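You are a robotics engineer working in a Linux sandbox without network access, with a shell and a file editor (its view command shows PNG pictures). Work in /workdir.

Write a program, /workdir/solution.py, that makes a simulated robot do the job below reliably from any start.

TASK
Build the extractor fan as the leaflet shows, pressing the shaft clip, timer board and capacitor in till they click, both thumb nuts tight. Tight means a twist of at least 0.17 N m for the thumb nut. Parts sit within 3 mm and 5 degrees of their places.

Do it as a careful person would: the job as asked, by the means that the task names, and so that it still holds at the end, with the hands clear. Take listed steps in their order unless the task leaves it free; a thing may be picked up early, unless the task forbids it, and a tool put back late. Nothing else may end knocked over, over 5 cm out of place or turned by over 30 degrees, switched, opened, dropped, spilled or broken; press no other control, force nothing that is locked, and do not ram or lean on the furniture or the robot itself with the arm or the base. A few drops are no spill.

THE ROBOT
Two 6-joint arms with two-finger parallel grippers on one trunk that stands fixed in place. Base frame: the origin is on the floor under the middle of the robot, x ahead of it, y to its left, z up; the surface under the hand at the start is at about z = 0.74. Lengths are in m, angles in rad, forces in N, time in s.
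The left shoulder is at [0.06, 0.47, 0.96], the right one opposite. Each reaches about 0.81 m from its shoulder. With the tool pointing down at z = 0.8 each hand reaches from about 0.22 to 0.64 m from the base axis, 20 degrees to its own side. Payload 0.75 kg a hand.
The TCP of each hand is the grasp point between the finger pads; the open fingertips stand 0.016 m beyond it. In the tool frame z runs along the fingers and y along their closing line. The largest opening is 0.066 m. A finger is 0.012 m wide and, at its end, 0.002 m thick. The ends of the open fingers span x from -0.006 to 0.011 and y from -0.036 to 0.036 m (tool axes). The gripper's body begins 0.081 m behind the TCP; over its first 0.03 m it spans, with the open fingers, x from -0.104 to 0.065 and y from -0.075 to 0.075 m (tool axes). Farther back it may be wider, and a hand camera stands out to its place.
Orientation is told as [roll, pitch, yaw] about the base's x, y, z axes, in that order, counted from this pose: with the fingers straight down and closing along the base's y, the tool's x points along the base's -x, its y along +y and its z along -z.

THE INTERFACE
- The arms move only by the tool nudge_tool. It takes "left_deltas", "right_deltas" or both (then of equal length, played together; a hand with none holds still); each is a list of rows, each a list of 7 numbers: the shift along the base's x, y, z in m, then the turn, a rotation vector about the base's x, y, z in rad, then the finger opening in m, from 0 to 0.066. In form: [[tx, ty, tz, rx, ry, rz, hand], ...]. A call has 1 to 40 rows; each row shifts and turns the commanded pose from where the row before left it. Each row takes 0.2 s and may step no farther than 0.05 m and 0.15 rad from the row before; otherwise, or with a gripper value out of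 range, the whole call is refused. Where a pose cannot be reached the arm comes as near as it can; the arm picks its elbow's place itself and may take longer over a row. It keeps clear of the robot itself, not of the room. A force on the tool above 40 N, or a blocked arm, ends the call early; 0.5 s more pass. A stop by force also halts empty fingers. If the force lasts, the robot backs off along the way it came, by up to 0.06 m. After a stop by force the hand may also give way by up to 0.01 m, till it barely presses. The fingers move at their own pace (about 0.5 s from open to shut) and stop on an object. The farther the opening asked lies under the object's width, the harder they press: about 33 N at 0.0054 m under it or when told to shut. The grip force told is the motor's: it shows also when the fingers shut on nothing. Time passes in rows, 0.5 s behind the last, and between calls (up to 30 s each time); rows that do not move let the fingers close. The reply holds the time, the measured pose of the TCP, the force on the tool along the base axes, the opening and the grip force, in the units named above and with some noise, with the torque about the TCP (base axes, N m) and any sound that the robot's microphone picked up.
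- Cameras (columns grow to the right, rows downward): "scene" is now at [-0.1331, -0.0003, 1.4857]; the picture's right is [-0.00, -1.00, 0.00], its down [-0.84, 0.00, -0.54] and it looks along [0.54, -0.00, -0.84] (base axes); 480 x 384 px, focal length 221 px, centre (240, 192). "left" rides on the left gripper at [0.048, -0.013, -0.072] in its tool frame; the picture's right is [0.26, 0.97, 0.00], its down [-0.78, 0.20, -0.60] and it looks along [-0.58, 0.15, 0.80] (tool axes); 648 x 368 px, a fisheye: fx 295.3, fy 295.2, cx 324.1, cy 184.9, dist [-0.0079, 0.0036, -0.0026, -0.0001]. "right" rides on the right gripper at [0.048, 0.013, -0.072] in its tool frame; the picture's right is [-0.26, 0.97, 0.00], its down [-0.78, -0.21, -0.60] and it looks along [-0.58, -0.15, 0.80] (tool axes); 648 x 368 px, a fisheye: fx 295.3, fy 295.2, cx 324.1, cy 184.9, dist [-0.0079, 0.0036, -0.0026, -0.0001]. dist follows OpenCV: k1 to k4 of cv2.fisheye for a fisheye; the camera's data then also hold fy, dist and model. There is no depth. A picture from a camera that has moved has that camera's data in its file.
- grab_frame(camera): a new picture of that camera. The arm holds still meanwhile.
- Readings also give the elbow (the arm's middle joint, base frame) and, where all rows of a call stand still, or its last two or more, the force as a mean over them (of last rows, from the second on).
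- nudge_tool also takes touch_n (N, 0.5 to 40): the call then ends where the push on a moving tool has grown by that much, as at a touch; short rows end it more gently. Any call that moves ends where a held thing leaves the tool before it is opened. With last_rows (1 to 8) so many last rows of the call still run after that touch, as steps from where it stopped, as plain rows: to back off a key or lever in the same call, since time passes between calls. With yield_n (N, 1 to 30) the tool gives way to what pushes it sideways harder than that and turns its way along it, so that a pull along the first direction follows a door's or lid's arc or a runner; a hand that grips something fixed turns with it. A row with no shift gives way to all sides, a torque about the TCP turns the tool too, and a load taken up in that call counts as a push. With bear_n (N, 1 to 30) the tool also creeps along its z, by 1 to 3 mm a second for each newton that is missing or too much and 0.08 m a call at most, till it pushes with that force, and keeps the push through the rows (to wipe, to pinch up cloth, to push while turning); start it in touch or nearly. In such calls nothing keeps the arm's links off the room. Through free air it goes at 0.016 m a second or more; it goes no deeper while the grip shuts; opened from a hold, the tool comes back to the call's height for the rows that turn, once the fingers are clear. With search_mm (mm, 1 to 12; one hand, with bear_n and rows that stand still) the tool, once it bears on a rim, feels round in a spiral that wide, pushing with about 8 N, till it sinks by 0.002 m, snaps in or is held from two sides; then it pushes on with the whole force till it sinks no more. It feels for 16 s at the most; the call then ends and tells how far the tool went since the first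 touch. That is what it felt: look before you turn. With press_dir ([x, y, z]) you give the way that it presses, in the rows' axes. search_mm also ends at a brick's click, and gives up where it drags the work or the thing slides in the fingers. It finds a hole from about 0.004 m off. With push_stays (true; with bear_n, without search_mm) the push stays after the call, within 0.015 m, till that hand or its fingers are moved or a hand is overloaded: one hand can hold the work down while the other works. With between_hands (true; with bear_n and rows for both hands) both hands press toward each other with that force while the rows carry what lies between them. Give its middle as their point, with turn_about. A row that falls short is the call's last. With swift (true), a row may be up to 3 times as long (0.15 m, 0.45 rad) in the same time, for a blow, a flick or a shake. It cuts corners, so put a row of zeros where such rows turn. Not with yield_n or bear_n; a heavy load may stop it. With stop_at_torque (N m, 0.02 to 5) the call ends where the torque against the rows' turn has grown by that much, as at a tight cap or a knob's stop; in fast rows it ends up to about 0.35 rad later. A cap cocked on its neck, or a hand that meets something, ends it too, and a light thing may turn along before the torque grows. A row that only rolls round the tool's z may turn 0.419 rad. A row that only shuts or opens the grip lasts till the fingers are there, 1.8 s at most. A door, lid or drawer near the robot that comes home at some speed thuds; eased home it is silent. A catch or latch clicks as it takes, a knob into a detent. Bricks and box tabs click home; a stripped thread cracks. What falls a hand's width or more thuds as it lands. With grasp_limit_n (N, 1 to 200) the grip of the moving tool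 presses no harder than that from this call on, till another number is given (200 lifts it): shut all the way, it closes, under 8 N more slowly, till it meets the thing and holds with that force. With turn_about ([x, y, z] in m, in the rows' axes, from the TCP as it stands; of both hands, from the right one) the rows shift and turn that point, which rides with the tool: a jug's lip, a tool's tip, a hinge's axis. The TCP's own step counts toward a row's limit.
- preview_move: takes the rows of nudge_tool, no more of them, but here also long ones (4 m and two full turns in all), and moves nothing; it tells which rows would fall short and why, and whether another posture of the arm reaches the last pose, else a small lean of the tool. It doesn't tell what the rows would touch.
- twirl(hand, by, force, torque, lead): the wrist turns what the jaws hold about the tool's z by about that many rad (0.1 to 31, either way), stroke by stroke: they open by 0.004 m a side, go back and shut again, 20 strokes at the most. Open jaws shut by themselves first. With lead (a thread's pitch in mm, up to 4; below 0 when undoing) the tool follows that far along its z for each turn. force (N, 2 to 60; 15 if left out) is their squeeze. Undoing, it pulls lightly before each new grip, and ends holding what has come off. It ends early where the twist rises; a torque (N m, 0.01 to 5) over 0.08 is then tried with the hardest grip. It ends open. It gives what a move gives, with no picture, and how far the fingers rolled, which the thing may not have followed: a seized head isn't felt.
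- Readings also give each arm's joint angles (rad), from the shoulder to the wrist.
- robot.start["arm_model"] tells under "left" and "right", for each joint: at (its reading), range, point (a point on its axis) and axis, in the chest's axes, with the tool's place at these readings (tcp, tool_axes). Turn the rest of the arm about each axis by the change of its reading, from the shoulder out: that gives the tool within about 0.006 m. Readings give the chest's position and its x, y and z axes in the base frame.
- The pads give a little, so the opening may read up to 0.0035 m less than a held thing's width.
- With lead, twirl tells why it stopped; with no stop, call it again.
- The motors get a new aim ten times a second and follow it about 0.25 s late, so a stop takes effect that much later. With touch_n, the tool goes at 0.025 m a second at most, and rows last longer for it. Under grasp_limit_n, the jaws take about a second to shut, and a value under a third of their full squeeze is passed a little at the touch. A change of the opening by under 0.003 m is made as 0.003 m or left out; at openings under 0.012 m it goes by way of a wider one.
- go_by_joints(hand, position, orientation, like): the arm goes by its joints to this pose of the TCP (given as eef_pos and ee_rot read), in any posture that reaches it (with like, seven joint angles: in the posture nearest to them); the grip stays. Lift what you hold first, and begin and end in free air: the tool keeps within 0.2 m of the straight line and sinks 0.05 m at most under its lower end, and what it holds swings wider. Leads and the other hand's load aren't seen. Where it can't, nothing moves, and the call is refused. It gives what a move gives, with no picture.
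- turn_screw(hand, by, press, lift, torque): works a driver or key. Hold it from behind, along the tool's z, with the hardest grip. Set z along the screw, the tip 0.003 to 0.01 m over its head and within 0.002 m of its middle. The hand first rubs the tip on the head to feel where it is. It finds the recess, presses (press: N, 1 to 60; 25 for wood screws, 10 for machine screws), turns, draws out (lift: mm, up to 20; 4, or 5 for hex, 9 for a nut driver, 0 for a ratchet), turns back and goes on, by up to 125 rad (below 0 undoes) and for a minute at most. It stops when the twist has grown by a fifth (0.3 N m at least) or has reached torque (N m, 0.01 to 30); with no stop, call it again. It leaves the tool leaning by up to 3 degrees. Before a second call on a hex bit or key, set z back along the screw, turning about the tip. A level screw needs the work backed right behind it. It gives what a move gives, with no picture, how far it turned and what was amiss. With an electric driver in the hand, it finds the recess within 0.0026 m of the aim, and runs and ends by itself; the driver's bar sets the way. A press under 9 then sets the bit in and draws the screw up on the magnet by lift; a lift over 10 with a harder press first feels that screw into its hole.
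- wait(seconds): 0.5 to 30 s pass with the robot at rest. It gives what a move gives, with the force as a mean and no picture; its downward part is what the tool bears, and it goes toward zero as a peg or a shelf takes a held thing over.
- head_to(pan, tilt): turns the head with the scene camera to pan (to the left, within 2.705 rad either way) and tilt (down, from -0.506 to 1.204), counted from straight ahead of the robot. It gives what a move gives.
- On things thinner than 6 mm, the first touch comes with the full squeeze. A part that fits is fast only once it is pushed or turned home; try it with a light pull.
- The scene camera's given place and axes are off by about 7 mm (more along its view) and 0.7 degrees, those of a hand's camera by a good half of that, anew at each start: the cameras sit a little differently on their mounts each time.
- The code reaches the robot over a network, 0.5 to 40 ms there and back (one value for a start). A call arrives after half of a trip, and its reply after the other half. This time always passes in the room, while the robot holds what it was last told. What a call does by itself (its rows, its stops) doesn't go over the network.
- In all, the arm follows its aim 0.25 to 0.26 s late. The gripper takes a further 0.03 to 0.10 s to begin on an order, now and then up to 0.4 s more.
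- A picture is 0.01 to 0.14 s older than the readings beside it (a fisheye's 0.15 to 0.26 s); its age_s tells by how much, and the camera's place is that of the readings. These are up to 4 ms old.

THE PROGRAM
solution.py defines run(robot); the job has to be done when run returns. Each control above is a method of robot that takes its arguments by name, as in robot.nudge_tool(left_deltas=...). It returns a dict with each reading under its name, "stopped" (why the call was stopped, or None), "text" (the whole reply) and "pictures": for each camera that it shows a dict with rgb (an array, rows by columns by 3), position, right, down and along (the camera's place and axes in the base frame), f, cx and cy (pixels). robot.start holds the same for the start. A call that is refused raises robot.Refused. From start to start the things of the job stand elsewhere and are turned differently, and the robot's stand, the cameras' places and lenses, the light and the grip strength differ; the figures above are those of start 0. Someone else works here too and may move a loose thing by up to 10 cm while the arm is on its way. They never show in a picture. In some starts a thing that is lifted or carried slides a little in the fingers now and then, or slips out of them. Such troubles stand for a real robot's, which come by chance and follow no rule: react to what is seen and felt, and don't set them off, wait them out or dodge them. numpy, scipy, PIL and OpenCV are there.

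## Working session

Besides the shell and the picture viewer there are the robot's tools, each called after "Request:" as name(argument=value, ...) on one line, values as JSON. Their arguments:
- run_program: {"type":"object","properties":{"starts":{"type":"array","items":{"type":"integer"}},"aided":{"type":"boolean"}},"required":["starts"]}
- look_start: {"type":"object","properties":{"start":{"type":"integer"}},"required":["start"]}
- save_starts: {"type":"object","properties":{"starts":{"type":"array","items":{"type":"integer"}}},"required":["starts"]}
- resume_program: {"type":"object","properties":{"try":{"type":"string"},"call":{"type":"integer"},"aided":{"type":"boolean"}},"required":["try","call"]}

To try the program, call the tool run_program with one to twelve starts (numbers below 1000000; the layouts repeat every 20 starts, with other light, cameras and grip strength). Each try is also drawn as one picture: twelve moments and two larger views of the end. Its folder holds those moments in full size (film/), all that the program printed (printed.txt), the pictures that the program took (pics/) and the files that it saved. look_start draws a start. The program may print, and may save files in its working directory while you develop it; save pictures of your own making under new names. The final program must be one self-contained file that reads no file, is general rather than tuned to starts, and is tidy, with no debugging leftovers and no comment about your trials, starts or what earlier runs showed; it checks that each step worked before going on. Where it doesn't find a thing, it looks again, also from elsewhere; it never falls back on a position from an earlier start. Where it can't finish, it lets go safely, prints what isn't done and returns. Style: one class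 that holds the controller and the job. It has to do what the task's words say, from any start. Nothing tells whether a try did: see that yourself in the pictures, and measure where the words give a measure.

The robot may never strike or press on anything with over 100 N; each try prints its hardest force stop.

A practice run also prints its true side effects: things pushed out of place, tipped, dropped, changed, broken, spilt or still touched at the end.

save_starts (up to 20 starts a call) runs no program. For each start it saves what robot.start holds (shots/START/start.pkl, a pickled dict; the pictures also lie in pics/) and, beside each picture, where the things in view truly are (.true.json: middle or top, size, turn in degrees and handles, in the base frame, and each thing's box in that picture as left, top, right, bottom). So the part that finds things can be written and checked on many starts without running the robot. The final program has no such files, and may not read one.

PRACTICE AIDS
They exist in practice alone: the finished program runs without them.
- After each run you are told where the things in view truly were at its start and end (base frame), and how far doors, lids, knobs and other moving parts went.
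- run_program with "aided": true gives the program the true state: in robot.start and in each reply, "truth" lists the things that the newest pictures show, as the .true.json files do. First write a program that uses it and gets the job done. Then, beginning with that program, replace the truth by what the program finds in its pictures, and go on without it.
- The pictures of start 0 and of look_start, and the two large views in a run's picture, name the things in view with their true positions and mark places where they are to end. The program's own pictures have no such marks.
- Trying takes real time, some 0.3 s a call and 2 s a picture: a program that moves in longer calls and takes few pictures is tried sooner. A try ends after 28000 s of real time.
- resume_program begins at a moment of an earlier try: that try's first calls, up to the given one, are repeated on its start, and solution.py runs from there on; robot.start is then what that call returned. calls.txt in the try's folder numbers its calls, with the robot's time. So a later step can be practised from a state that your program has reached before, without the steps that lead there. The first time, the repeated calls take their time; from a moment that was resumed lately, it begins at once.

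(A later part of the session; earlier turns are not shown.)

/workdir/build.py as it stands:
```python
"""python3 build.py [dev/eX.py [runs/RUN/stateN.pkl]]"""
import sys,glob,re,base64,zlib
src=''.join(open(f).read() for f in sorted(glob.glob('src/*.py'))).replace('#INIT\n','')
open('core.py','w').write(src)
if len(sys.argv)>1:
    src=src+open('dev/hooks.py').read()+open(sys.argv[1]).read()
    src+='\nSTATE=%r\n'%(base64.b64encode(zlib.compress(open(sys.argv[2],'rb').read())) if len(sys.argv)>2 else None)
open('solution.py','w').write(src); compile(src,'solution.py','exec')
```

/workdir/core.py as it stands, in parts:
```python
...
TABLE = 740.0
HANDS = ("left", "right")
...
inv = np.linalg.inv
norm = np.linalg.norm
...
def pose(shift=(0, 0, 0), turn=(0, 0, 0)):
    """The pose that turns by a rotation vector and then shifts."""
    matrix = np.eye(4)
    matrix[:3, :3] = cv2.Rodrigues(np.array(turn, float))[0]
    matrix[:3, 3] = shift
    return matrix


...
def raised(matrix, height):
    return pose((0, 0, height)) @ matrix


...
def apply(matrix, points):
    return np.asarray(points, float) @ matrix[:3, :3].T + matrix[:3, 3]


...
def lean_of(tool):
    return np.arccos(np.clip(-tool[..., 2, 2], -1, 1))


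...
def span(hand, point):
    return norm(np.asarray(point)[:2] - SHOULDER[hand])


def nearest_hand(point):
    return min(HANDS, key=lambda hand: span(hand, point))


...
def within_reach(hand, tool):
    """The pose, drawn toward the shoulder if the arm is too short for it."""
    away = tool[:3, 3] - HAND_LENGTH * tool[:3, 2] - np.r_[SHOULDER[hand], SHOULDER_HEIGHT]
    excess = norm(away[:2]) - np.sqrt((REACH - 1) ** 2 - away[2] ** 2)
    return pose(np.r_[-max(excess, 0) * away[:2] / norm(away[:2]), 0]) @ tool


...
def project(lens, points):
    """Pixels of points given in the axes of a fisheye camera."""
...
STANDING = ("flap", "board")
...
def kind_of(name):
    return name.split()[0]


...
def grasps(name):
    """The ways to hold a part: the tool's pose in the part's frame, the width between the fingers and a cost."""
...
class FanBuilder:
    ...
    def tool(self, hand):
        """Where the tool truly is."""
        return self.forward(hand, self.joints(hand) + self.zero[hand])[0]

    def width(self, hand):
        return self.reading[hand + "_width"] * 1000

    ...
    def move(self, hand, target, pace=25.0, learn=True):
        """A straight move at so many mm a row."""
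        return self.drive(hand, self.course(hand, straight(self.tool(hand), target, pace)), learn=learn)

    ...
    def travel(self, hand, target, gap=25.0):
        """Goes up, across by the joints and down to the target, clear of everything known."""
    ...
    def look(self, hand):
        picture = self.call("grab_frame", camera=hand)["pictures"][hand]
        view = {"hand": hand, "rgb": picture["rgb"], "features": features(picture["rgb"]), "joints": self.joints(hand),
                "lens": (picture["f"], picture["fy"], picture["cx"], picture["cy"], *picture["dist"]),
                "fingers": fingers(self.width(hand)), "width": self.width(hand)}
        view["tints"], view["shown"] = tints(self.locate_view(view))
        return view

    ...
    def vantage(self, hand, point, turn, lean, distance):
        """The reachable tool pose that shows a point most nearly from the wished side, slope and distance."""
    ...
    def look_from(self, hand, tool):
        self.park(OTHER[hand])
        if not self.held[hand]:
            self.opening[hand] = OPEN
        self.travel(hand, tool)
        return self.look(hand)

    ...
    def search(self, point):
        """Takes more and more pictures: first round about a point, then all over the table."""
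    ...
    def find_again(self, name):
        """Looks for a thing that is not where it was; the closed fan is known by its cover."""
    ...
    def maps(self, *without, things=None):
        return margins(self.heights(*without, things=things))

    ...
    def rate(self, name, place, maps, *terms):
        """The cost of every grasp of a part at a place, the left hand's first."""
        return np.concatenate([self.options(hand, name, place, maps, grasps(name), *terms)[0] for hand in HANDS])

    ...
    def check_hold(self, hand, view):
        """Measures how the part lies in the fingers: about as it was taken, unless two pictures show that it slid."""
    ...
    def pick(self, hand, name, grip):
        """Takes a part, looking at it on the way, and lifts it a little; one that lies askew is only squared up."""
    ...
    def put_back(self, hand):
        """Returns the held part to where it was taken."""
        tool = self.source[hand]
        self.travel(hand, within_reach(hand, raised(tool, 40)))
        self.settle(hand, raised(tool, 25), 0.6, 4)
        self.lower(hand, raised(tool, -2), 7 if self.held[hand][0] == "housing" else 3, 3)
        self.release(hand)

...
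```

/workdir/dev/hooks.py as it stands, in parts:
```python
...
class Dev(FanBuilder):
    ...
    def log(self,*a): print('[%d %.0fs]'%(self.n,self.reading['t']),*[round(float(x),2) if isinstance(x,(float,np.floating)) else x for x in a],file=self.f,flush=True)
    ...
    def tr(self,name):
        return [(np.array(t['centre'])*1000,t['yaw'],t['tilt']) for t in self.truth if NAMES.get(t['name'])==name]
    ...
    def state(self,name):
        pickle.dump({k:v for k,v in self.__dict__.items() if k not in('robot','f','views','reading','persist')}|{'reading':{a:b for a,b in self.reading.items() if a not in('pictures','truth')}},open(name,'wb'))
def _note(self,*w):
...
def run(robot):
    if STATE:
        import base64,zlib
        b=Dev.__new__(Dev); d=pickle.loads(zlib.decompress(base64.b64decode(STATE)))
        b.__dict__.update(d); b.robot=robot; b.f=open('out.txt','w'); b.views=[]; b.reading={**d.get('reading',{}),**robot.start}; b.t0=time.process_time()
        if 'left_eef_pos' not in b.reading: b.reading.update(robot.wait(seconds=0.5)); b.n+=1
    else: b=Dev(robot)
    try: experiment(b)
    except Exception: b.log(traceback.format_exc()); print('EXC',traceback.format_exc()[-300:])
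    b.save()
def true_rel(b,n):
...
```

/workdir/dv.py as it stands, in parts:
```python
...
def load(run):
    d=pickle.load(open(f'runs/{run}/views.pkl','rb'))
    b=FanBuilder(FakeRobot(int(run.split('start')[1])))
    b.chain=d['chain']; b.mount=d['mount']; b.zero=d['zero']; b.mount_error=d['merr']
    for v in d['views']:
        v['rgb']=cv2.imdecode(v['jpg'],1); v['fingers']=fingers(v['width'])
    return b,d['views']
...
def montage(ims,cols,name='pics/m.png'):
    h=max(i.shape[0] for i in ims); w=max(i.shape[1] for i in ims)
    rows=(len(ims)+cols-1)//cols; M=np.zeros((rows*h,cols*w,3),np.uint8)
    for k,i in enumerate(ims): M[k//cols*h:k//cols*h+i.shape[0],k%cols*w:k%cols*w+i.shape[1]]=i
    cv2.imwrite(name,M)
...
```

View /workdir/pics/m.png

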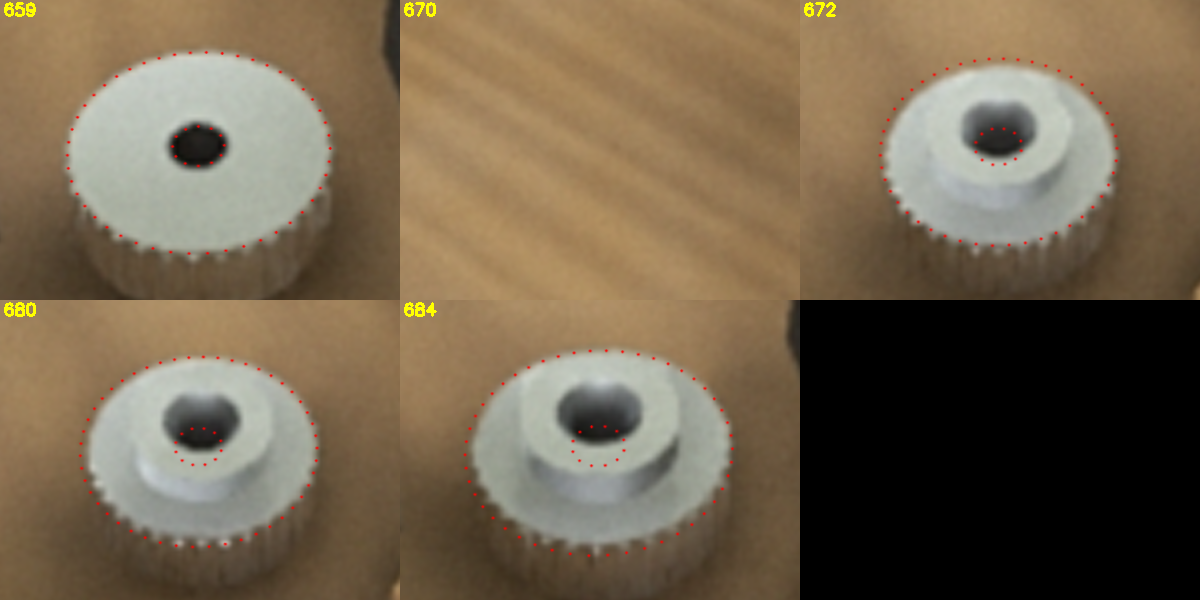

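```bash
cd /workdir && for r in runs/019* runs/02* runs/03*; do [ -f $r/out.txt ] && echo "$(basename $r) grips=$(grep -c '\] grip' $r/out.txt) $(grep -E 'left the tool|SLID|=====' $r/out.txt | awk '/=====/{s=$5 $6} /left the tool/{printf "OUT:%s%s ",s,$1} /SLID/{printf "slid:%s%s ",s,$1}')"; done; cat src/b_shapes.py | sed -n '60,172p'
```

```text
019_start0 grips=16 OUT:[103 OUT:nut1[851 
020_start0 grips=0 OUT:[842 
021_start0 grips=0 OUT:[890 
022_start1 grips=7 
022_start2 grips=16 
022_start3 grips=8 
022_start4 grips=14 
023_start4 grips=0 
024_start5 grips=17 slid:clip[408 slid:clip[410 
024_start6 grips=18 
024_start7 grips=15 slid:board[376 
024_start8 grips=8 slid:flap[231 slid:clip[397 
025_start7 grips=1 
026_start7 grips=1 
027_start11 grips=0 
027_start15 grips=9 slid:impeller[328 slid:board[439 
027_start5 grips=18 
027_start8 grips=15 slid:clip[354 
028_start11 grips=0 
028_start8 grips=0 
029_start5 grips=0 
030_start10 grips=18 OUT:motor[250 OUT:nut1[662 
030_start11 grips=17 
030_start15 grips=10 slid:capacitor[477 
030_start8 grips=16 slid:mount[147 
031_start12 grips=14 
031_start13 grips=16 
031_start14 grips=13 slid:clip[328 
031_start15 grips=18 slid:board[535 OUT:capacitor[647 
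031_start16 grips=0 
031_start9 grips=17 slid:clip[369 OUT:nut1[668 
032_start14 grips=1 
    rows[:, 6:9] -= rows[:, 10:]
    edges = [shape["edges"], rows[rim, :10]]
    for radius, low, high, kind in shape["drums"]:
        if norm(eye[:2]) > 1.1 * radius:
            for side in (-1, 1):
                angle = np.arctan2(eye[1], eye[0]) + side * np.arccos(radius / norm(eye[:2]))
                out = np.array([np.cos(angle), np.sin(angle), 0])
                edges.append(line(radius * out + (low + 1) * UP, radius * out + (high - 1) * UP, -out, kind, 1.5))
    return np.vstack(edges)


AXIS = (-22.0, 0.0)
SOCKET = (60.0, 26.0)
STUDS = ((75.0, 60.0), (-75.0, -60.0))

RIM = [frame(88.75, 73.75, 52, 1.25, BAR), arc(55.7, 56.3, 1.1, BAR, AXIS, 80, -178, 88),
       line((-74.3, 3, 50.3), (-74.3, 70, 50.3), (1.25, 0, 0), BAR),
       line((-23.5, 60, 50.3), (-23.5, 70, 50.3), (1.25, 0, 0), BAR),
       line((-69, 98.1, 43.3), (-28, 98.1, 43.3), (0, -1, 0), RISE),
       line((-72, 78, 43.3), (-72, 95, 43.3), (1, 0, 0), RISE),
       line((-25.1, 78, 43.3), (-25.1, 95, 43.3), (-1, 0, 0), RISE),
       *[arc(5.5, 69.6, -1, RISE, stud, 12) for stud in STUDS]]
FITTINGS = [arc(51.5, 51, 1.5, BAR, AXIS, 40, -178, 88), arc(25, 11.4, 1.1, BAR, AXIS, 40),
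            arc(14.7, 20.3, 1, BAR, SOCKET, 24), line((65.6, -8, 18.8), (65.6, -58, 18.8), (1, 0, 0), RISE),
            line((52, -8, 5), (52, -58, 5), (-1, 0, 0), RISE), line((54, -4.1, 18.8), (65, -4.1, 18.8), (0, 1, 0), RISE)]
WALLS = [*[box((-90, 90), (s * 72.5, s * 75), (0, 52)) for s in (-1, 1)],
         *[box((s * 87.5, s * 90), (-75, 75), (0, 52)) for s in (-1, 1)],
         *tube(53.7, 57, 0, 56.3, AXIS, -180, 90), *tube(50.5, 54, 0, 50.5, AXIS, -180, 90),
         box((-75.6, -73), (0, 73), (0, 50.3)), box((-24.8, -22.2), (52, 73), (0, 50.3)),
         *[drum(5.5, 0, 69.6, stud) for stud in STUDS], *[drum(3, 69, 84, stud) for stud in STUDS],
         box((-72, -25), (75, 98), (0, 43.3)), box((-90, 90), (-75, 75), (0, 4))]
SLOTS = [(a, b, 9.5 * row) for a, b in ((-62, -24.3), (-20, 20), (24.3, 62)) for row in range(-6, 7)
         if a != -20 or abs(row) > 2]
FLAP_BORDER = [((22.7, 0, 2), (22.7, 0, 44)), ((22.7, 0, 44.5), (17.5, 0, 44.5)), ((15.7, 0, 46), (13.4, 0, 58)),
               ((9, 0, 62), (-9, 0, 62)), ((-13.4, 0, 58), (-15.7, 0, 46)), ((-17.5, 0, 44.5), (-22.7, 0, 44.5)),
               ((-22.7, 0, 44), (-22.7, 0, 2))]
BOARD_BORDER = [((0, -25, 1), (0, -25, 58)), ((0, -25, 58), (0, 25, 58)), ((0, 25, 58), (0, 25, 1))]

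SHAPES = {
    "housing": model(RIM + FITTINGS, WALLS),
    "mount": model([arc(19, 0, 1, FALL), arc(19, 17.3, 1, RISE, count=24)], tube(19, 23, 0, 17.3), [(23, 0, 17.3, FALL)]),
    "motor": model([arc(18, 20.4), arc(7, 21.3, -1, ORANGE, count=24)], [drum(18, 0, 20.4), drum(3, 0, 46)],
                   [(2.9, 23, 45.8, STEP)]),
    "impeller": model([arc(38.2, 21, -1, STEP, count=64), arc(35.5, 21, 1, RISE), arc(8, 16, -1, RISE, count=24),
                       arc(3.1, 16, 1, RISE, count=12)], [drum(8, 0, 16), *tube(31, 37, 0, 20), drum(38, 0, 2)],
                      [(38.2, 0, 21, BLUE)]),
    "clip": model([], [drum(7.4, 0, 12)], [(7.4, 0, 11.7, RED)]),
    "capacitor": model([arc(11, 54, 1, RISE, count=32)], [drum(12.5, 0, 54)], [(12.7, 0, 54, STEP)]),
    "ring": model([arc(53.2, 2.4, count=64), arc(24.95, 14, 1.2, BAR), arc(23.75, 0)],
                  [*tube(23.8, 26.1, 0, 14), *tube(24, 53, 0, 2.4)]),
    "filter": model([arc(26.5, 14, -1, RISE, count=64)], [drum(29, 0, 14)], [(29, 0, 14, FALL)]),
    "nut": model([arc(12.2, 14, -1, RISE), arc(2.4, 14, 1, RISE, count=12)], [drum(12, 0, 14)]),
    "flap": model([], [box((-22.7, 22.7), (-1.5, 1.5), (0, 44.5)), box((-13, 13), (-1.5, 1.5), (0, 62))],
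                  outlines=[plate(FLAP_BORDER, (0, 1.5, 0), ORANGE)]),
    "board": model([], [box((-0.8, 0.8), (-25, 25), (0, 58)), box((0, 12), (-21, -3), (18, 30)),
                        box((0, 8), (4, 20), (18, 36))], outlines=[plate(BOARD_BORDER, (0.8, 0, 0), GREEN)]),
    "cover": model([frame(92.8, 77.8, 26.3, -1, RISE, 4), *[arc(2.8, 26.3, 1, RISE, stud, 10) for stud in STUDS],
                    *[line((a + 2, y, 26.3), (b - 2, y, 26.3), (0, 1.8, 0), SLOT, 8) for a, b, y in SLOTS],
                    *[line((x, y - 1, 26.3), (x, y + 1, 26.3), (side, 0, 0), RISE)
                      for a, b, y in SLOTS for x, side in ((a, -1), (b, 1))]],
                   [box((-93, 93), (-78, 78), (0, 26.3)), drum(17.2, 0, 41)]),
    "holder": model([frame(40, 45, 10)], [box((-40, 40), (-45, 45), (0, 10)), box((-19, 19), (-30, -15), (0, 24)),
                                          box((-19, 19), (15, 32), (0, 24))]),
}

FINGER = [np.vstack([corners((-3, 7), (0, 1.5), (16,)), corners((-27, 17), (3, 22), (-36,))]),
          np.vstack([corners((-27, 17), (3, 22), (-33,)), corners((-35, 26), (4, 25), (-44, -70))])]


FINGER_SKIN = np.array([(x, y, z) for z in range(16, -72, -4) for y in np.linspace(0, min(2.5 + 0.37 * (16 - z), 26), 3)
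                        for x in np.linspace(max(-4 - 0.45 * (16 - z), -36), min(8 + 0.25 * (16 - z), 27), 5)])
HAND_SKIN = np.vstack([corners(np.linspace(-38, 32, 6), np.linspace(-77, 77, 11), (-79, -96)),
                       corners(np.linspace(-110, 65, 13), np.linspace(-30, 30, 5), (-81, -96, -111)),
                       corners((45, 60), (-25, 0, 25), (-68,)), *[circle(50, z) for z in range(-130, -260, -25)]])


def fingers(width):
    return [solid((piece + (0, width / 2, 0)) * (1, side, 1)) for piece in FINGER for side in (-1, 1)]


def finger_skin(width):
    return np.vstack([(FINGER_SKIN + (0, width / 2, 0)) * (1, side, 1) for side in (-1, 1)])


# ---------------------------------------------------------------- the room as a map of heights

CELL = 2.0


def relief(things):
    """Heights over a grid on the table, from pairs of a place and solids."""
    heights = np.full((1000, 500), TABLE, np.float32)
    for points in sorted((apply(place, s[1]) for place, solids in things for s in solids), key=lambda p: p[:, 2].max()):
        cells = np.round((points[:, :2] + (0, 1000)) / CELL * 16).astype(np.int32)
        cv2.fillConvexPoly(heights, cv2.convexHull(cells), float(points[:, 2].max()), shift=4)
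    return heights


def widened(heights, margin):
    size = 2 * int(round(margin / CELL)) + 1
    return cv2.dilate(heights, cv2.getStructuringElement(cv2.MORPH_ELLIPSE if size < 12 else cv2.MORPH_RECT, (size, size)))


def margins(heights):
    """The map widened for the fingers (tightly and roomily) and for the rest of the hand."""
    return [widened(heights, margin) for margin in (2, 6, 8)]


def headroom(heights, points):
    """How far the lowest of the points is above the map."""
    cells = np.round((points[..., :2] + (0, 1000)) / CELL).astype(int)
    return (points[..., 2] - heights[cells[..., 1].clip(0, 999), cells[..., 0].clip(0, 499)]).min(-1)
```

```bash
cd /workdir && sed -n '/\[103 /,+3p' runs/019_start0/out.txt | cut -c1-200; grep -B6 "\[103 " runs/019_start0/out.txt | cut -c1-150 | head -8; ls runs/030_start10/state* runs/031_start9/state*; for r in 030_start10 031_start9; do grep -E "=====|grip |left the tool|route" runs/$r/out.txt | cut -c1-70 | head -16; done; grep -A12 "left the tool" runs/030_start10/out.txt | grep -E "found again|spot"|cut -c1-120
```

```text
[103 220s]   !! nudge_tool stopped in row 5 (left hand): the held thing left the tool; the commanded pose is now the measured one ['stopped in row 5 (left hand): the held thing left the tool; the comm
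[103 220s] LOST housing
[105 222s] candidate housing [784. 358.] 0.23 [0.17]
[105 222s] candidate housing [712. 364.] 0.14 [0.16]
[86 197s] lower [ 0.44 -2.52  1.71] [1.75, -3.31, 5.66]
[88 200s] route housing left 32 3.76 [295.  30. 740.] True
[90 203s] spot housing [0.02 0.11 0.39] [ 0.09 -0.02  0.13] found 200 match 0.79
[94 207s] spot housing [-0.28  0.21  0.04] [-0.01 -0.06  0.1 ] found 195 match 0.76
[100 216s] grip housing 6.5 32.9 [-0.66 -1.44  0.07  0.   -0.   -0.  ]
[102 218s] hold housing [-0.77 -0.61  0.08] [-0.54 -0.59  1.98] found 157 match 0.76
[103 220s]   !! nudge_tool stopped in row 5 (left hand): the held thing left the tool; the commanded pose is now the measured one ['stopped in row 5 (
[103 220s] LOST housing
runs/030_start10/state0.pkl
runs/030_start10/state115.pkl
runs/030_start10/state183.pkl
runs/030_start10/state236.pkl
runs/030_start10/state297.pkl
runs/030_start10/state337.pkl
runs/030_start10/state374.pkl
runs/030_start10/state416.pkl
runs/030_start10/state500.pkl
runs/030_start10/state539.pkl
runs/030_start10/state600.pkl
runs/030_start10/state646.pkl
runs/030_start10/state72.pkl
runs/030_start10/state926.pkl
runs/031_start9/state0.pkl
runs/031_start9/state1028.pkl
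runs/031_start9/state135.pkl
runs/031_start9/state202.pkl
runs/031_start9/state264.pkl
runs/031_start9/state311.pkl
runs/031_start9/state354.pkl
runs/031_start9/state399.pkl
runs/031_start9/state444.pkl
runs/031_start9/state502.pkl
runs/031_start9/state544.pkl
runs/031_start9/state584.pkl
runs/031_start9/state62.pkl
runs/031_start9/state629.pkl
runs/031_start9/state852.pkl
[0 0s] ===== find_parts
[72 181s] ===== place_housing
[72 181s] route housing left 31 2.35 [335. 120. 740.] True
[84 207s] grip housing 6.4 25.7 [-1.22 -0.09 -0.05  0.   -0.01 -0.01]
[115 269s] ===== install mount
[115 269s] route mount left 0 2.41 [319.13 109.14 744.  ] True
[128 292s] grip mount 4.6 15.2 [ 2.84 -0.83  2.57  0.    0.01  0.  ]
[183 371s] ===== install flap
[183 371s] route flap left 3 2.21 [263.56 152.03 744.19] True
[195 391s] grip flap 1.8 26.1 [-0.24  0.41 -0.15 -0.    0.   -0.  ]
[236 449s] ===== install motor
[236 449s] route motor left 0 2.13 [317.96 108.32 743.85] True
[240 457s] route motor left 0 2.24 [317.96 108.32 743.85] True
[249 468s] grip motor 5.1 26.1 [-0.55 -0.39  0.42 -0.   -0.    0.  ]
[250 470s]   !! nudge_tool stopped in row 8 (left hand): the held thin
[252 472s] route motor left 0 2.24 [317.96 108.32 743.85] True
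[0 0s] ===== find_parts
[62 159s] ===== place_housing
[62 159s] route filter right 0 1.78 [ 360. -210.  740.] True
[66 171s] route filter right 0 1.68 [ 300. -210.  740.] True
[78 188s] grip filter 56.9 18.0 [-0.05  0.27 -0.23 -0.    0.    0.  ]
[89 204s] route housing left 16 3.32 [315. -60. 740.] True
[102 225s] grip housing 4.9 29.0 [ 0.97  1.47  0.56 -0.01  0.    0.  ]
[135 292s] ===== install mount
[135 292s] route mount left 0 1.85 [315.92 -37.2  744.  ] True
[146 317s] grip mount 4.4 13.7 [-0.25 -0.33 -1.48  0.01 -0.    0.01]
[202 393s] ===== install flap
[202 393s] route flap right 9 1.84 [371.67 -12.94 744.2 ] True
[214 414s] grip flap 1.8 28.5 [0.57 0.61 0.4  0.   0.01 0.01]
[264 483s] ===== install motor
[264 483s] route motor left 0 2.07 [305.32 -44.93 744.11] True
[277 504s] grip motor 4.9 29.0 [-0.65 -0.85 -0.27  0.   -0.   -0.  ]
[252 472s] found again motor [-0.58 -0.29 -0.02]
[254 475s] spot motor [ 0.35  0.23 -0.49] [ 0.02  0.05 -0.  ] found 83 match 0.77
[256 476s] spot motor [-0.22 -0.1  -0.21] [ 0.02 -0.02 -0.  ] found 83 match 0.81
[266 492s] spot housing [-0.08 -0.06  0.52] [ 0.13 -0.03  0.1 ] found 174 match 0.76
[664 1086s] found again nut 1 [ 0.12 -0.75  0.1 ]
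[666 1088s] spot nut 1 [-0.24  0.03  0.43] [-0.   -0.01  0.  ] found 49 match 0.82
[668 1090s] spot nut 1 [ 0.04 -0.21  0.12] [ 0.01 -0.02  0.  ] found 45 match 0.74
[678 1103s] spot cover [-0.06  0.04 -0.22] [-0.12 -0.19 -0.09] found 165 match 0.73
```

```bash
cd /workdir && cat > dev/e61.py <<'EOF'
def experiment(b):
    """carry the plates about until one slips"""
    for i in range(17):
        n=('board','flap')[i%2]
        try:
            costs=b.rate(n,b.where[n],b.maps(n)); side,g=divmod(costs.argmin(),len(grasps(n))); h=HANDS[side]
            b.pick(h,n,grasps(n)[g])
            T=b.tool(h); T2=within_reach(h,pose((-80,60 if h=='left' else -60,50))@T)
            b.travel(h,T2); b.check_hold(h,b.look(h))
            b.put_back(h)
            b.look(h); b.log('back',i,n,b.tr(n))
        except b.Lost as e:
            b.log('LOST',i,n)
            for v in b.search(np.r_[b.where[n][:2,3],TABLE]):
                b.log('truth',b.tr('flap'),b.tr('board'),b.tr('holder'))
                if len(v)>2: break
            if b.tr(n) and b.tr(n)[0][2]>10: return
            b.find_again(n)
EOF
python3 build.py dev/e61.py runs/030_start10/state72.pkl
```

```text
(no output)
```

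Request:
resume_program(try="030_start10", call=72, aided=true)

```text
start 10: the program ran to its end; ended at 402 s after 165 calls; force stops 0; side effects: none; picture: runs/033_start10/film.png
truly, at the start (base frame, m): fan housing middle [0.593, 0.178, 0.782], turned 72.0 degrees; draught flap middle [0.379, -0.013, 0.781], turned -92.0 degrees; rubber motor mount middle [0.578, 0.478, 0.748], turned 37.0 degrees; fan motor middle [0.576, 0.379, 0.763], turned -115.0 degrees; blue impeller middle [0.471, 0.63, 0.75], turned 17.0 degrees; grey inlet ring middle [0.627, 0.599, 0.747], turned 113.0 degrees; round lint filter middle [0.353, -0.221, 0.747], turned -95.0 degrees; grille cover middle [0.635, -0.125, 0.76], turned 80.0 degrees; red shaft clip middle [0.695, 0.322, 0.746], turned 151.0 degrees; timer board middle [0.421, -0.014, 0.779], turned 178.0 degrees; capacitor middle [0.515, 0.019, 0.752], turned -168.0 degrees; thumb nut middle [0.217, 0.324, 0.747], turned -79.0 degrees; thumb nut middle [0.447, 0.277, 0.747], turned -147.0 degrees; small slotted holder middle [0.402, -0.013, 0.756], turned -92.0 degrees
truly, at the end (base frame, m): fan housing middle [0.593, 0.178, 0.782], turned 72.0 degrees; draught flap middle [0.334, -0.002, 0.747], turned -81.0 degrees; rubber motor mount middle [0.578, 0.478, 0.748], turned 37.0 degrees; fan motor middle [0.576, 0.379, 0.763], turned -115.0 degrees; blue impeller middle [0.471, 0.63, 0.75], turned 17.0 degrees; grey inlet ring middle [0.627, 0.599, 0.747], turned 113.0 degrees; round lint filter middle [0.353, -0.221, 0.747], turned -95.0 degrees; grille cover middle [0.635, -0.125, 0.76], turned 80.0 degrees; red shaft clip middle [0.695, 0.322, 0.746], turned 151.0 degrees;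 timer board middle [0.403, -0.012, 0.764], turned 177.0 degrees; capacitor middle [0.515, 0.019, 0.752], turned -168.0 degrees; thumb nut middle [0.217, 0.324, 0.747], turned -79.0 degrees; thumb nut middle [0.447, 0.277, 0.747], turned -147.0 degrees; small slotted holder middle [0.402, -0.013, 0.756], turned -93.0 degrees
```

```bash
cd /workdir && grep -E "grip |back|LOST|truth|!!|FAIL|Error" runs/033_start10/out.txt | cut -c1-220; python3 -c "
from dv import *
b,V=load('033_start10'); print([v['n'] for v in V][-5:])
montage([np.ascontiguousarray(v['rgb'][::-1,::-1,::-1]) for v in V[-4:]],2)"
```

```text
[84 196s] grip board 0.9 25.9 [-0.15  0.2   0.16  0.   -0.   -0.  ]
[107 229s] back 0 board [(array([420., -14., 779.]), 178.0, 3)]
[119 243s] grip flap 1.8 25.8 [ 0.55  0.85  1.82 -0.   -0.    0.  ]
[140 274s] back 1 flap [(array([379., -12., 781.]), -92.0, 0)]
[150 285s] grip board 0.9 26.4 [-0.31  0.22 -0.4   0.    0.    0.  ]
[167 310s] back 2 board [(array([421., -13., 779.]), 177.0, 3)]
[179 323s] grip flap 1.8 26.2 [ 1.72  0.73 -0.48 -0.01  0.01 -0.  ]
[193 342s] back 3 flap [(array([334.,  -2., 747.]), -81.0, 100)]
[205 355s] grip board 0.9 26.1 [ 0.17 -0.19  1.48  0.    0.   -0.  ]
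[226 386s] back 4 board [(array([403., -12., 764.]), 177.0, 79)]
[231 391s] LOST 5 flap
[233 394s] truth [(array([334.,  -2., 747.]), -81.0, 100)] [(array([403., -12., 764.]), 177.0, 79)] [(array([402., -13., 756.]), -93.0, 0)]
[235 397s] truth [(array([334.,  -2., 747.]), -81.0, 100)] [(array([403., -12., 764.]), 177.0, 79)] [(array([402., -13., 756.]), -93.0, 0)]
[237 402s] truth [(array([334.,  -2., 747.]), -81.0, 100)] [(array([403., -12., 764.]), 177.0, 79)] [(array([402., -13., 756.]), -93.0, 0)]
[228, 231, 233, 235, 237]
```

View /workdir/pics/m.png

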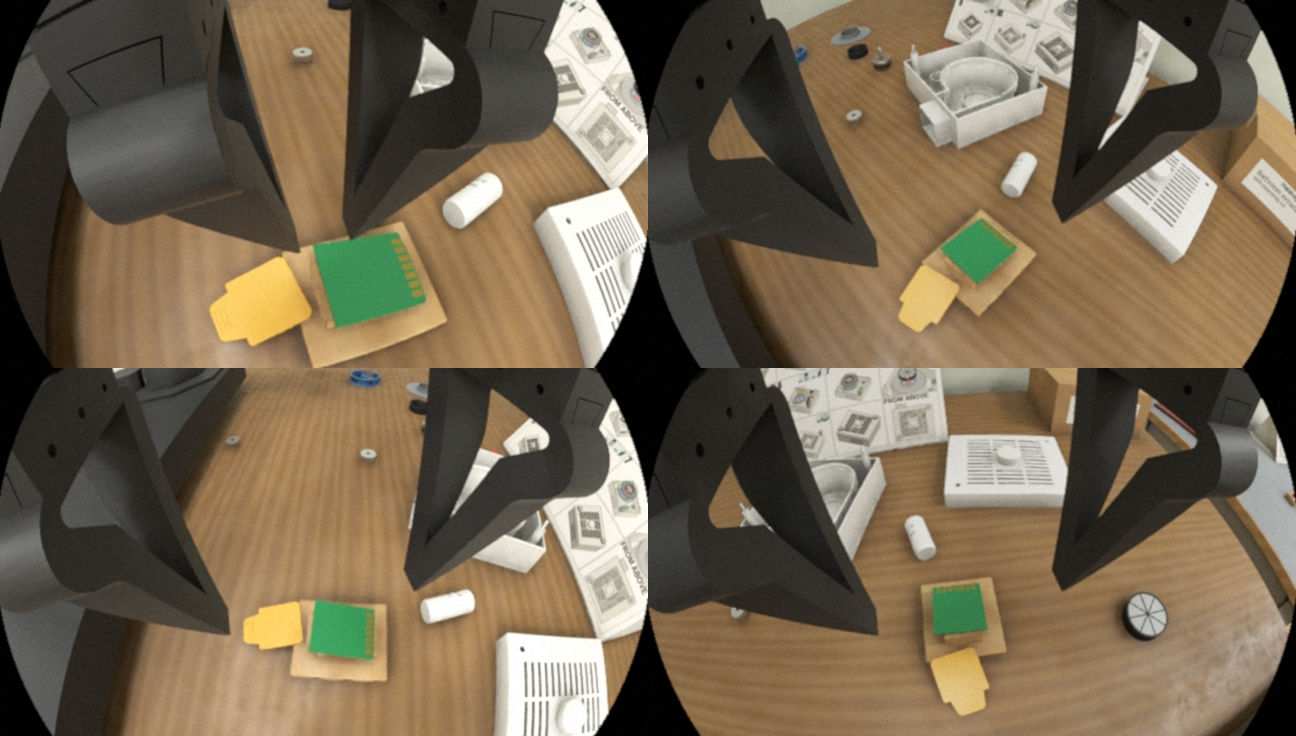

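```bash
cd /workdir
sed -n '1,60p' src/b_shapes.py; python3 - <<'EOF'
from dv import *
b,V=load('031_start13')
ims=[]
for part,k in(('clip',3),('mount',2),('filter',2),('motor',1)):
    c=[v for v in V if any(n==part for n,_ in v.get('fits',[]))]
    for v in [c[0],c[1],c[-1]][:k]:
        T=[T for n,T in v['fits'] if n==part][0]
        u=project(v['lens'],apply(inv(v['camera'])@T,[(0,0,6)]))[0]; s=60 if part=='clip' else 150
        ims.append(cv2.resize(cv2.getRectSubPix(v['rgb'][...,::-1].copy(),(s,s),tuple(map(float,u))),(280,280),interpolation=cv2.INTER_CUBIC)[::-1,::-1])
montage(ims,4)
EOF
```

```text
# ---------------------------------------------------------------- models of the parts
# An edge is a row: point, tangent, a vector across it, kind. A BAR is a bright strip and a SLOT a dark one,
# that vector being the half width. A STEP is a change of any sort. The other kinds tell how the picture
# changes along the vector: it gets brighter, darker, or takes on a colour.
BAR, SLOT, STEP, RISE, FALL, RED, GREEN, BLUE, ORANGE = range(9)
CONTRAST = np.array([(1, 0, 0), (-1, 0, 0), (0, 0, 0), (1, 0, 0), (-1, 0, 0),
                     (0, 0.3, -1), (0, -0.3, 1), (0, -1, 0), (0, 1, 0.5)])
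UP = np.array([0.0, 0.0, 1.0])


def line(start, end, across=UP, kind=STEP, pitch=3.0):
    start, end = np.array(start, float), np.array(end, float)
    count = max(2, int(norm(end - start) / pitch))
    points = start + np.outer((np.arange(count) + 0.5) / count, end - start)
    return np.c_[points, np.tile(np.r_[(end - start) / norm(end - start), across, kind], (count, 1))]


def arc(radius, z, across=-1.0, kind=STEP, centre=(0, 0), count=48, start=0, end=360):
    out = circle(1, 0, (0, 0), count, start, end)
    points = circle(radius, z, centre, count, start, end)
    return np.c_[points, -out[:, 1], out[:, 0], out[:, 2], out * across, np.full(count, kind)]


def frame(x, y, z, across=-1.0, kind=STEP, pitch=3.0):
    return np.vstack([line((3 - x, s * y, z), (x - 3, s * y, z), (0, s * across, 0), kind, pitch) for s in (-1, 1)]
                     + [line((s * x, 3 - y, z), (s * x, y - 3, z), (s * across, 0, 0), kind, pitch) for s in (-1, 1)])


def creases(edges, face):
    """Edges between a face and the side that their vector points away from; they count where they are an outline."""
    return np.c_[edges, np.tile(face, (len(edges), 1))]


def plate(border, face, kind, pitch=1.5):
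    """The creases of a flat plate; face is half its thickness and the border runs clockwise about it."""
    face, rows = np.array(face, float), []
    for start, end in border:
        inward = np.cross(np.subtract(end, start), face)
        for side in (-face, face):
            rows.append(creases(line(start + side, end + side, inward / norm(inward), kind, pitch), side / norm(side)))
    return np.vstack(rows)


def model(edges=(), solids=(), drums=(), outlines=()):
    """A shape: its edges, what hides them, upright drums (radius, low, high, kind) and creases."""
    outlines = list(outlines)
    for radius, low, high, kind in drums:
        count = int(np.clip(4 * radius, 12, 64))
        outlines += [creases(arc(radius, z, -1, kind, count=count), face) for z, face in ((low, -UP), (high, UP))]
    return {"edges": np.vstack([np.zeros((0, 10)), *edges]), "solids": list(solids), "drums": list(drums),
            "creases": np.vstack([np.zeros((0, 13)), *outlines])}


def outline(shape, eye):
    """The edges of a shape together with its outline as it looks from the eye."""
    rows = shape["creases"].copy()
    sight = eye - rows[:, :3]
    rim = ((sight * rows[:, 6:9]).sum(1) < 0) != ((sight * rows[:, 10:]).sum(1) > 0)
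    rows[:, 6:9] -= rows[:, 10:]
```

View /workdir/pics/m.png

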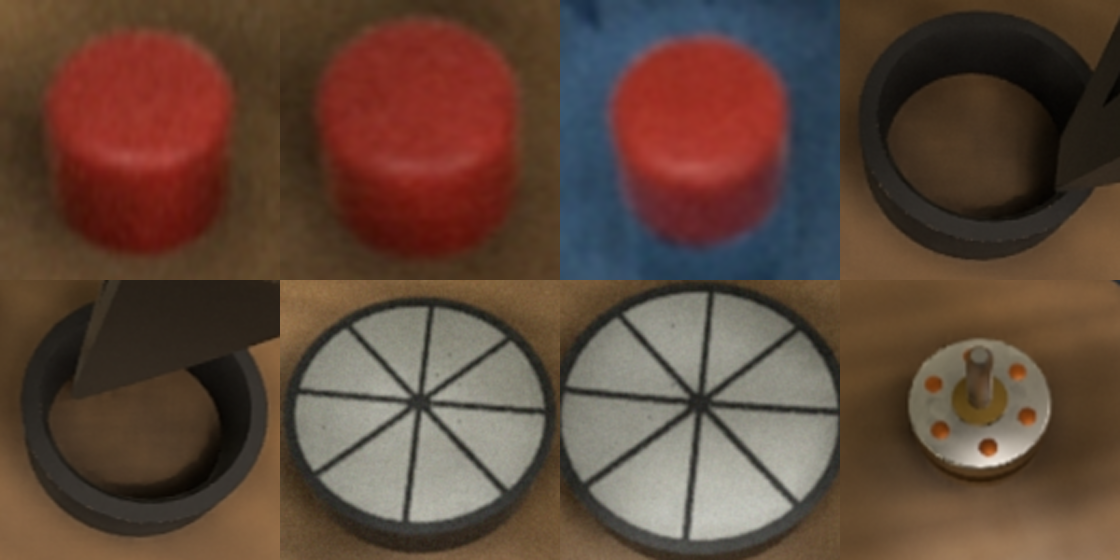

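```bash
cd /workdir && sed -i "s/^    b.save()$/    b.state(f'state{b.n}.pkl'); b.save()/" dev/hooks.py && sed -i "s/if k not in('robot','f','views','reading','persist')/if k not in('robot','f','views','reading','persist') and not callable(v)/" dev/hooks.py && cat > dev/e62.py <<'EOF'
def drop(b,n,h_):
    costs=b.rate(n,b.where[n],b.maps(n))
    if not np.isfinite(costs.min()): b.log('cannot',n); return False
    side,g=divmod(costs.argmin(),len(grasps(n))); h=HANDS[side]; P=b.where[n]
    b.pick(h,n,grasps(n)[g])
    b.move(h,within_reach(h,raised(b.tool(h),h_-30)),15)
    b.held[h]=None; b.where[n]=P
    b.opening[h]=b.width(h)+5
    b.move(h,within_reach(h,raised(b.tool(h),45)),15)
    b.look_from(h,b.vantage(h,P[:3,3],0,0,250))
    T=sorted(b.tr(kind_of(n)),key=lambda t:norm(t[0]-P[:3,3]))
    b.log('DROP',n,h_,'lean',lean_of(grasps(n)[g][0]),*((T[0][0]-P[:3,3],T[0][2]) if T else ('gone',)))
    return T and T[0][2]<8
def experiment(b):
    for n in ('nut 1','nut 2','clip','motor','mount','filter','impeller','flap','board'):
        for h_ in (40,70,90)[:2 if n in('filter','impeller') else 3]:
            try:
                if not drop(b,n,h_): break
                if n not in STANDING: b.find_again(n)
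            except b.Lost as e:
                b.log('LOST',n); b.find_again(n)
EOF
ls runs/031_start13/state* | head -20 | tr '\n' ' '; grep -E "=====" runs/031_start13/out.txt | head -3; python3 -c "
import pickle,numpy as np
from core import *
for r,n in (('031_start13',None),('031_start12',None)):
    import glob
    f=sorted(glob.glob(f'runs/{r}/state*.pkl'),key=lambda f:int(f.split('state')[1][:-4]))[1]
    W=pickle.load(open(f,'rb'))['where']; print(f,{k:int(span(nearest_hand(w[:3,3]),w[:3,3])) for k,w in W.items()})"
```

```text
runs/031_start13/state0.pkl runs/031_start13/state155.pkl runs/031_start13/state226.pkl runs/031_start13/state290.pkl runs/031_start13/state335.pkl runs/031_start13/state377.pkl runs/031_start13/state420.pkl runs/031_start13/state459.pkl runs/031_start13/state524.pkl runs/031_start13/state561.pkl runs/031_start13/state603.pkl runs/031_start13/state646.pkl runs/031_start13/state68.pkl runs/031_start13/state813.pkl runs/031_start13/state978.pkl [0 0s] ===== find_parts
[68 194s] ===== place_housing
[155 351s] ===== install mount
runs/031_start13/state68.pkl {'housing': 662, 'cover': 609, 'board': 501, 'flap': 465, 'ring': 562, 'impeller': 413, 'filter': 400, 'capacitor': 476, 'mount': 568, 'clip': 590, 'nut 1': 547, 'nut 2': 453, 'motor': 295, 'holder': 483}
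runs/031_start12/state62.pkl {'housing': 512, 'cover': 486, 'board': 512, 'flap': 473, 'ring': 533, 'impeller': 313, 'filter': 330, 'capacitor': 638, 'mount': 461, 'clip': 670, 'nut 1': 635, 'nut 2': 424, 'motor': 556, 'holder': 492}
```

```bash
cd /workdir && python3 build.py dev/e62.py runs/031_start13/state68.pkl
```

```text
(no output)
```

Request:
resume_program(try="031_start13", call=68, aided=true)

```text
start 13: the program ran to its end; ended at 783 s after 465 calls; force stops 0; side effects: none; picture: runs/034_start13/film.png
truly, at the start (base frame, m): fan housing middle [0.593, 0.096, 0.782], turned -7.0 degrees; draught flap middle [0.344, -0.101, 0.781], turned -82.0 degrees; rubber motor mount middle [0.618, 0.541, 0.748], turned -59.0 degrees; fan motor middle [0.271, 0.271, 0.763], turned 174.0 degrees; blue impeller middle [0.348, 0.18, 0.75], turned -89.0 degrees; grey inlet ring middle [0.606, 0.361, 0.747], turned 68.0 degrees; round lint filter middle [0.399, -0.255, 0.747], turned -125.0 degrees; grille cover middle [0.615, -0.214, 0.76], turned 94.0 degrees; red shaft clip middle [0.475, -0.048, 0.746], turned -25.0 degrees; timer board middle [0.385, -0.095, 0.779], turned -172.0 degrees; capacitor middle [0.335, 0.082, 0.752], turned -154.0 degrees; thumb nut middle [0.555, 0.252, 0.747], turned -101.0 degrees; thumb nut middle [0.491, 0.35, 0.747], turned -21.0 degrees; small slotted holder middle [0.367, -0.098, 0.756], turned -82.0 degrees
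truly, at the end (base frame, m): 
EXC )
         ~~~~~~~~~~^^^
  File "solution.py", line 1966, in experiment
    b.log('LOST',n); b.find_again(n)
                     ~~~~~~~~~~~~^^^
  File "solution.py", line 1202, in find_again
    raise self.Failed(f"the {name} can't be found")
<run_path>.FanBuilder.Failed: the board can't be found
```

```bash
cd /workdir && grep -E "DROP|LOST|!!|cannot|found again|FAIL" runs/034_start13/out.txt | cut -c1-170; ls runs/034_start13
```

```text
[87 221s] DROP nut 1 40 lean 0.0 [-7.79  7.36  6.99] 0
[89 223s] found again nut 1 [-1.89  2.91  0.08]
[107 244s] DROP nut 1 70 lean 0.0 [-5.9   4.45  6.91] 0
[109 246s] found again nut 1 [-0.46  0.48  0.05]
[121 261s]   !! nudge_tool None ['heard: thud']
[123 263s] DROP nut 1 90 lean 0.0 [-5.43  4.98  6.85] 0
[125 265s] found again nut 1 [-0.79  0.58 -0.01]
[142 284s] DROP nut 2 40 lean 0.0 [-5.21  5.27  6.96] 0
[144 286s] found again nut 2 [0.8  1.49 0.07]
[160 305s] DROP nut 2 70 lean 0.0 [-8.01  4.78  6.89] 0
[162 307s] found again nut 2 [-1.87  1.48  0.03]
[175 324s]   !! nudge_tool None ['heard: thud']
[177 325s] DROP nut 2 90 lean 0.0 [-5.14  3.3   6.86] 0
[179 327s] found again nut 2 [ 1.2   0.23 -0.04]
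[198 354s] DROP clip 40 lean 0.2 [-1.51  2.36  6.04] 0
[200 356s] found again clip [ 2.19 -1.06 -0.  ]
[217 376s] DROP clip 70 lean 0.2 [-5.71  0.42  6.04] 0
[219 377s] found again clip [-0.72 -3.63  0.03]
[237 399s]   !! nudge_tool None ['heard: thud']
[239 401s] DROP clip 90 lean 0.2 [-1.99  6.06  6.01] 0
[241 402s] found again clip [ 0.58  0.94 -0.01]
[255 423s] DROP motor 40 lean 0.0 [-6.87 -9.12 23.05] 0
[257 425s] found again motor [ -0.88 -11.7   -0.23]
[273 446s] DROP motor 70 lean 0.0 [-4.99  3.58 23.28] 0
[275 448s] found again motor [ 0.77  0.65 -0.03]
[289 466s] DROP motor 90 lean 0.0 [-5.76  2.92 23.31] 0
[291 468s] found again motor [-0.36 -0.05  0.02]
[309 493s] DROP mount 40 lean 0.0 [-8.96  5.56  8.06] 0
[311 494s] found again mount [-2.17  1.52 -0.07]
[327 514s] DROP mount 70 lean 0.0 [-7.79  5.04  8.13] 0
[329 516s] found again mount [-1.58  0.57  0.07]
[345 536s] DROP mount 90 lean 0.0 [-10.22   4.47  96.05] 1
[347 537s] found again mount [-43.23 -27.41   0.07]
[363 560s] DROP filter 40 lean 0.0 [-1.36  4.47  6.59] 0
[365 561s] found again filter [-0.54  2.45  0.38]
[383 582s] DROP filter 70 lean 0.0 [-0.82  2.02  6.21] 0
[385 584s] found again filter [ 2.23 -0.93 -0.14]
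[401 607s] DROP impeller 40 lean 0.0 [-4.14  2.88  9.4 ] 0
[403 609s] found again impeller [ 0.05  0.96 -0.09]
[419 628s] DROP impeller 70 lean 0.0 [-4.19  1.91  9.5 ] 0
[421 630s] found again impeller [-4.69  5.31 -0.05]
[439 656s] DROP flap 40 lean 0.0 [-3.08  3.15 31.16] 0
[452 673s] DROP flap 70 lean 0.0 [-3.08  3.15 31.16] 0
[463 688s]   !! nudge_tool None ['heard: thud']
[465 690s] DROP flap 90 lean 0.0 [-3.08  3.15 31.16] 0
[482 711s] DROP board 40 lean 0.0 [-5.23 -2.82 28.99] 2
[500 734s] DROP board 70 lean 0.0 [-5.23 -2.82 28.99] 2
[502 737s] LOST board
    b.log('LOST',n); b.find_again(n)
calls.txt
film
film.png
out.txt
pics
printed.txt
solution.py
state533.pkl
views.pkl
```

```bash
cd /workdir && sed -n '/^\[421 /,$p' runs/034_start13/out.txt | grep -vE "candidate|hold|lower" | cut -c1-150 | head -40; python3 - <<'EOF'
from dv import *
b,V=load('034_start13')
for v in V[-16:]: print(v['n'],v['hand'],[(t['name'][:9],np.round(np.array(t['centre'])*1000).tolist(),t['tilt']) for t in v['truth'] if 'flap' in t['name'] or 'board' in t['name']])
S=[v for v in V if v['n'] in (439,465,482,500,502,504)]
ims=[np.ascontiguousarray(v['rgb'][::-1,::-1,::-1]) for v in S]
montage([cv2.resize(i,None,fx=.75,fy=.75) for i in ims],3)
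EOF
```

```text
[421 630s] found again impeller [-4.69  5.31 -0.05]
[424 638s] spot flap [ 0.58  0.89 -0.02] [-0.2  -0.83 -1.04] found 62 match 0.73
[427 641s] spot flap [-0.    0.28  0.02] [-0.01  0.    0.38] found 59 match 0.69
[433 648s] grip flap 1.8 26.0 [-1.25 -0.94 -1.17  0.   -0.    0.  ]
[435 650s] inhand flap below tcp 67.25 tilt 0 1.28 err [ 0.    0.   29.95] w 1.8
[439 656s] DROP flap 40 lean 0.0 [-3.08  3.15 31.16] 0
[441 659s] spot flap [ 4.53 -1.78 -0.14] [ 0.44 -0.19 -0.45] found 59 match 0.72
[443 661s] spot flap [-0.24  0.09 -0.04] [ 0.   -0.01 -0.17] found 56 match 0.70
[446 665s] grip flap 1.8 26.2 [-0.74 -0.16  0.36  0.    0.    0.  ]
[448 667s] inhand flap below tcp 65.15 tilt 0 0.52 err [ 0.    0.   29.56] w 1.8
[452 673s] DROP flap 70 lean 0.0 [-3.08  3.15 31.16] 0
[454 676s] spot flap [ 2.69  3.08 -0.04] [ 0.51 -0.56 -0.71] found 65 match 0.75
[456 677s] spot flap [-0.07 -0.12 -0.1 ] [0.04 0.   0.05] found 60 match 0.69
[459 682s] grip flap 1.8 26.1 [ 0.3  -0.21  0.26  0.    0.    0.  ]
[461 684s] inhand flap below tcp 63.98 tilt 0 1.08 err [ 0.    0.   28.23] w 1.8
[463 688s]   !! nudge_tool None ['heard: thud']
[465 690s] DROP flap 90 lean 0.0 [-3.08  3.15 31.16] 0
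[467 693s] spot board [ 4.78 -7.44 -0.2 ] [-1.15 -1.5   2.55] found 60 match 0.63
[471 697s] spot board [1.5  1.21 0.2 ] [-0.05 -0.01  0.23] found 55 match 0.58
[476 703s] grip board 1.0 25.9 [ 0.19  0.27 -0.6  -0.    0.    0.  ]
[478 705s] inhand board below tcp 59.81 tilt 2 1.22 err [ 0.    0.   29.12] w 1.0
[482 711s] DROP board 40 lean 0.0 [-5.23 -2.82 28.99] 2
[484 714s] spot board [ 4.28 -4.76 -0.11] [-0.66 -1.15  2.62] found 59 match 0.61
[488 718s] spot board [ 0.08 -0.69 -0.25] [-0.03 -0.12  0.04] found 52 match 0.55
[494 725s] grip board 1.0 26.2 [-0.12 -0.49  0.5   0.    0.   -0.  ]
[496 727s] inhand board below tcp 60.06 tilt 2 1.31 err [ 0.    0.   30.72] w 1.0
[500 734s] DROP board 70 lean 0.0 [-5.23 -2.82 28.99] 2
[502 737s] spot board [-4.96 -7.48 -0.05] [-0.11 -0.6   2.72] found 22 match 0.23
[502 737s] LOST board
[533 783s] Traceback (most recent call last):
  File "solution.py", line 1963, in experiment
    if not drop(b,n,h_): break
           ~~~~^^^^^^^^
  File "solution.py", line 1950, in drop
    b.pick(h,n,grasps(n)[g])
    ~~~~~~^^^^^^^^^^^^^^^^^^
  File "solution.py", line 1490, in pick
    raise self.Lost(name)
<run_path>.FanBuilder.Lost: board

502 right [('draught f', [344.0, -101.0, 781.0], 0), ('timer boa', [385.0, -95.0, 779.0], 2)]
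504 right [('draught f', [344.0, -101.0, 781.0], 0), ('timer boa', [385.0, -95.0, 779.0], 2)]
506 right [('draught f', [344.0, -101.0, 781.0], 0), ('timer boa', [385.0, -95.0, 779.0], 2)]
508 right [('draught f', [344.0, -101.0, 781.0], 0), ('timer boa', [385.0, -95.0, 779.0], 2)]
510 right [('draught f', [344.0, -101.0, 781.0], 0), ('timer boa', [385.0, -95.0, 779.0], 2)]
512 right [('draught f', [344.0, -101.0, 781.0], 0), ('timer boa', [385.0, -95.0, 779.0], 2)]
514 right [('draught f', [344.0, -101.0, 781.0], 0), ('timer boa', [385.0, -95.0, 779.0], 2)]
516 right [('draught f', [344.0, -101.0, 781.0], 0), ('timer boa', [385.0, -95.0, 779.0], 2)]
518 right [('draught f', [344.0, -101.0, 781.0], 0), ('timer boa', [385.0, -95.0, 779.0], 2)]
520 right [('draught f', [344.0, -101.0, 781.0], 0), ('timer boa', [385.0, -95.0, 779.0], 2)]
523 left [('draught f', [344.0, -101.0, 781.0], 0), ('timer boa', [385.0, -95.0, 779.0], 2)]
525 left [('draught f', [344.0, -101.0, 781.0], 0), ('timer boa', [385.0, -95.0, 779.0], 2)]
527 left [('draught f', [344.0, -101.0, 781.0], 0), ('timer boa', [385.0, -95.0, 779.0], 2)]
529 left [('draught f', [344.0, -101.0, 781.0], 0), ('timer boa', [385.0, -95.0, 779.0], 2)]
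531 left [('draught f', [344.0, -101.0, 781.0], 0), ('timer boa', [385.0, -95.0, 779.0], 2)]
533 left [('draught f', [344.0, -101.0, 781.0], 0), ('timer boa', [385.0, -95.0, 779.0], 2)]
```

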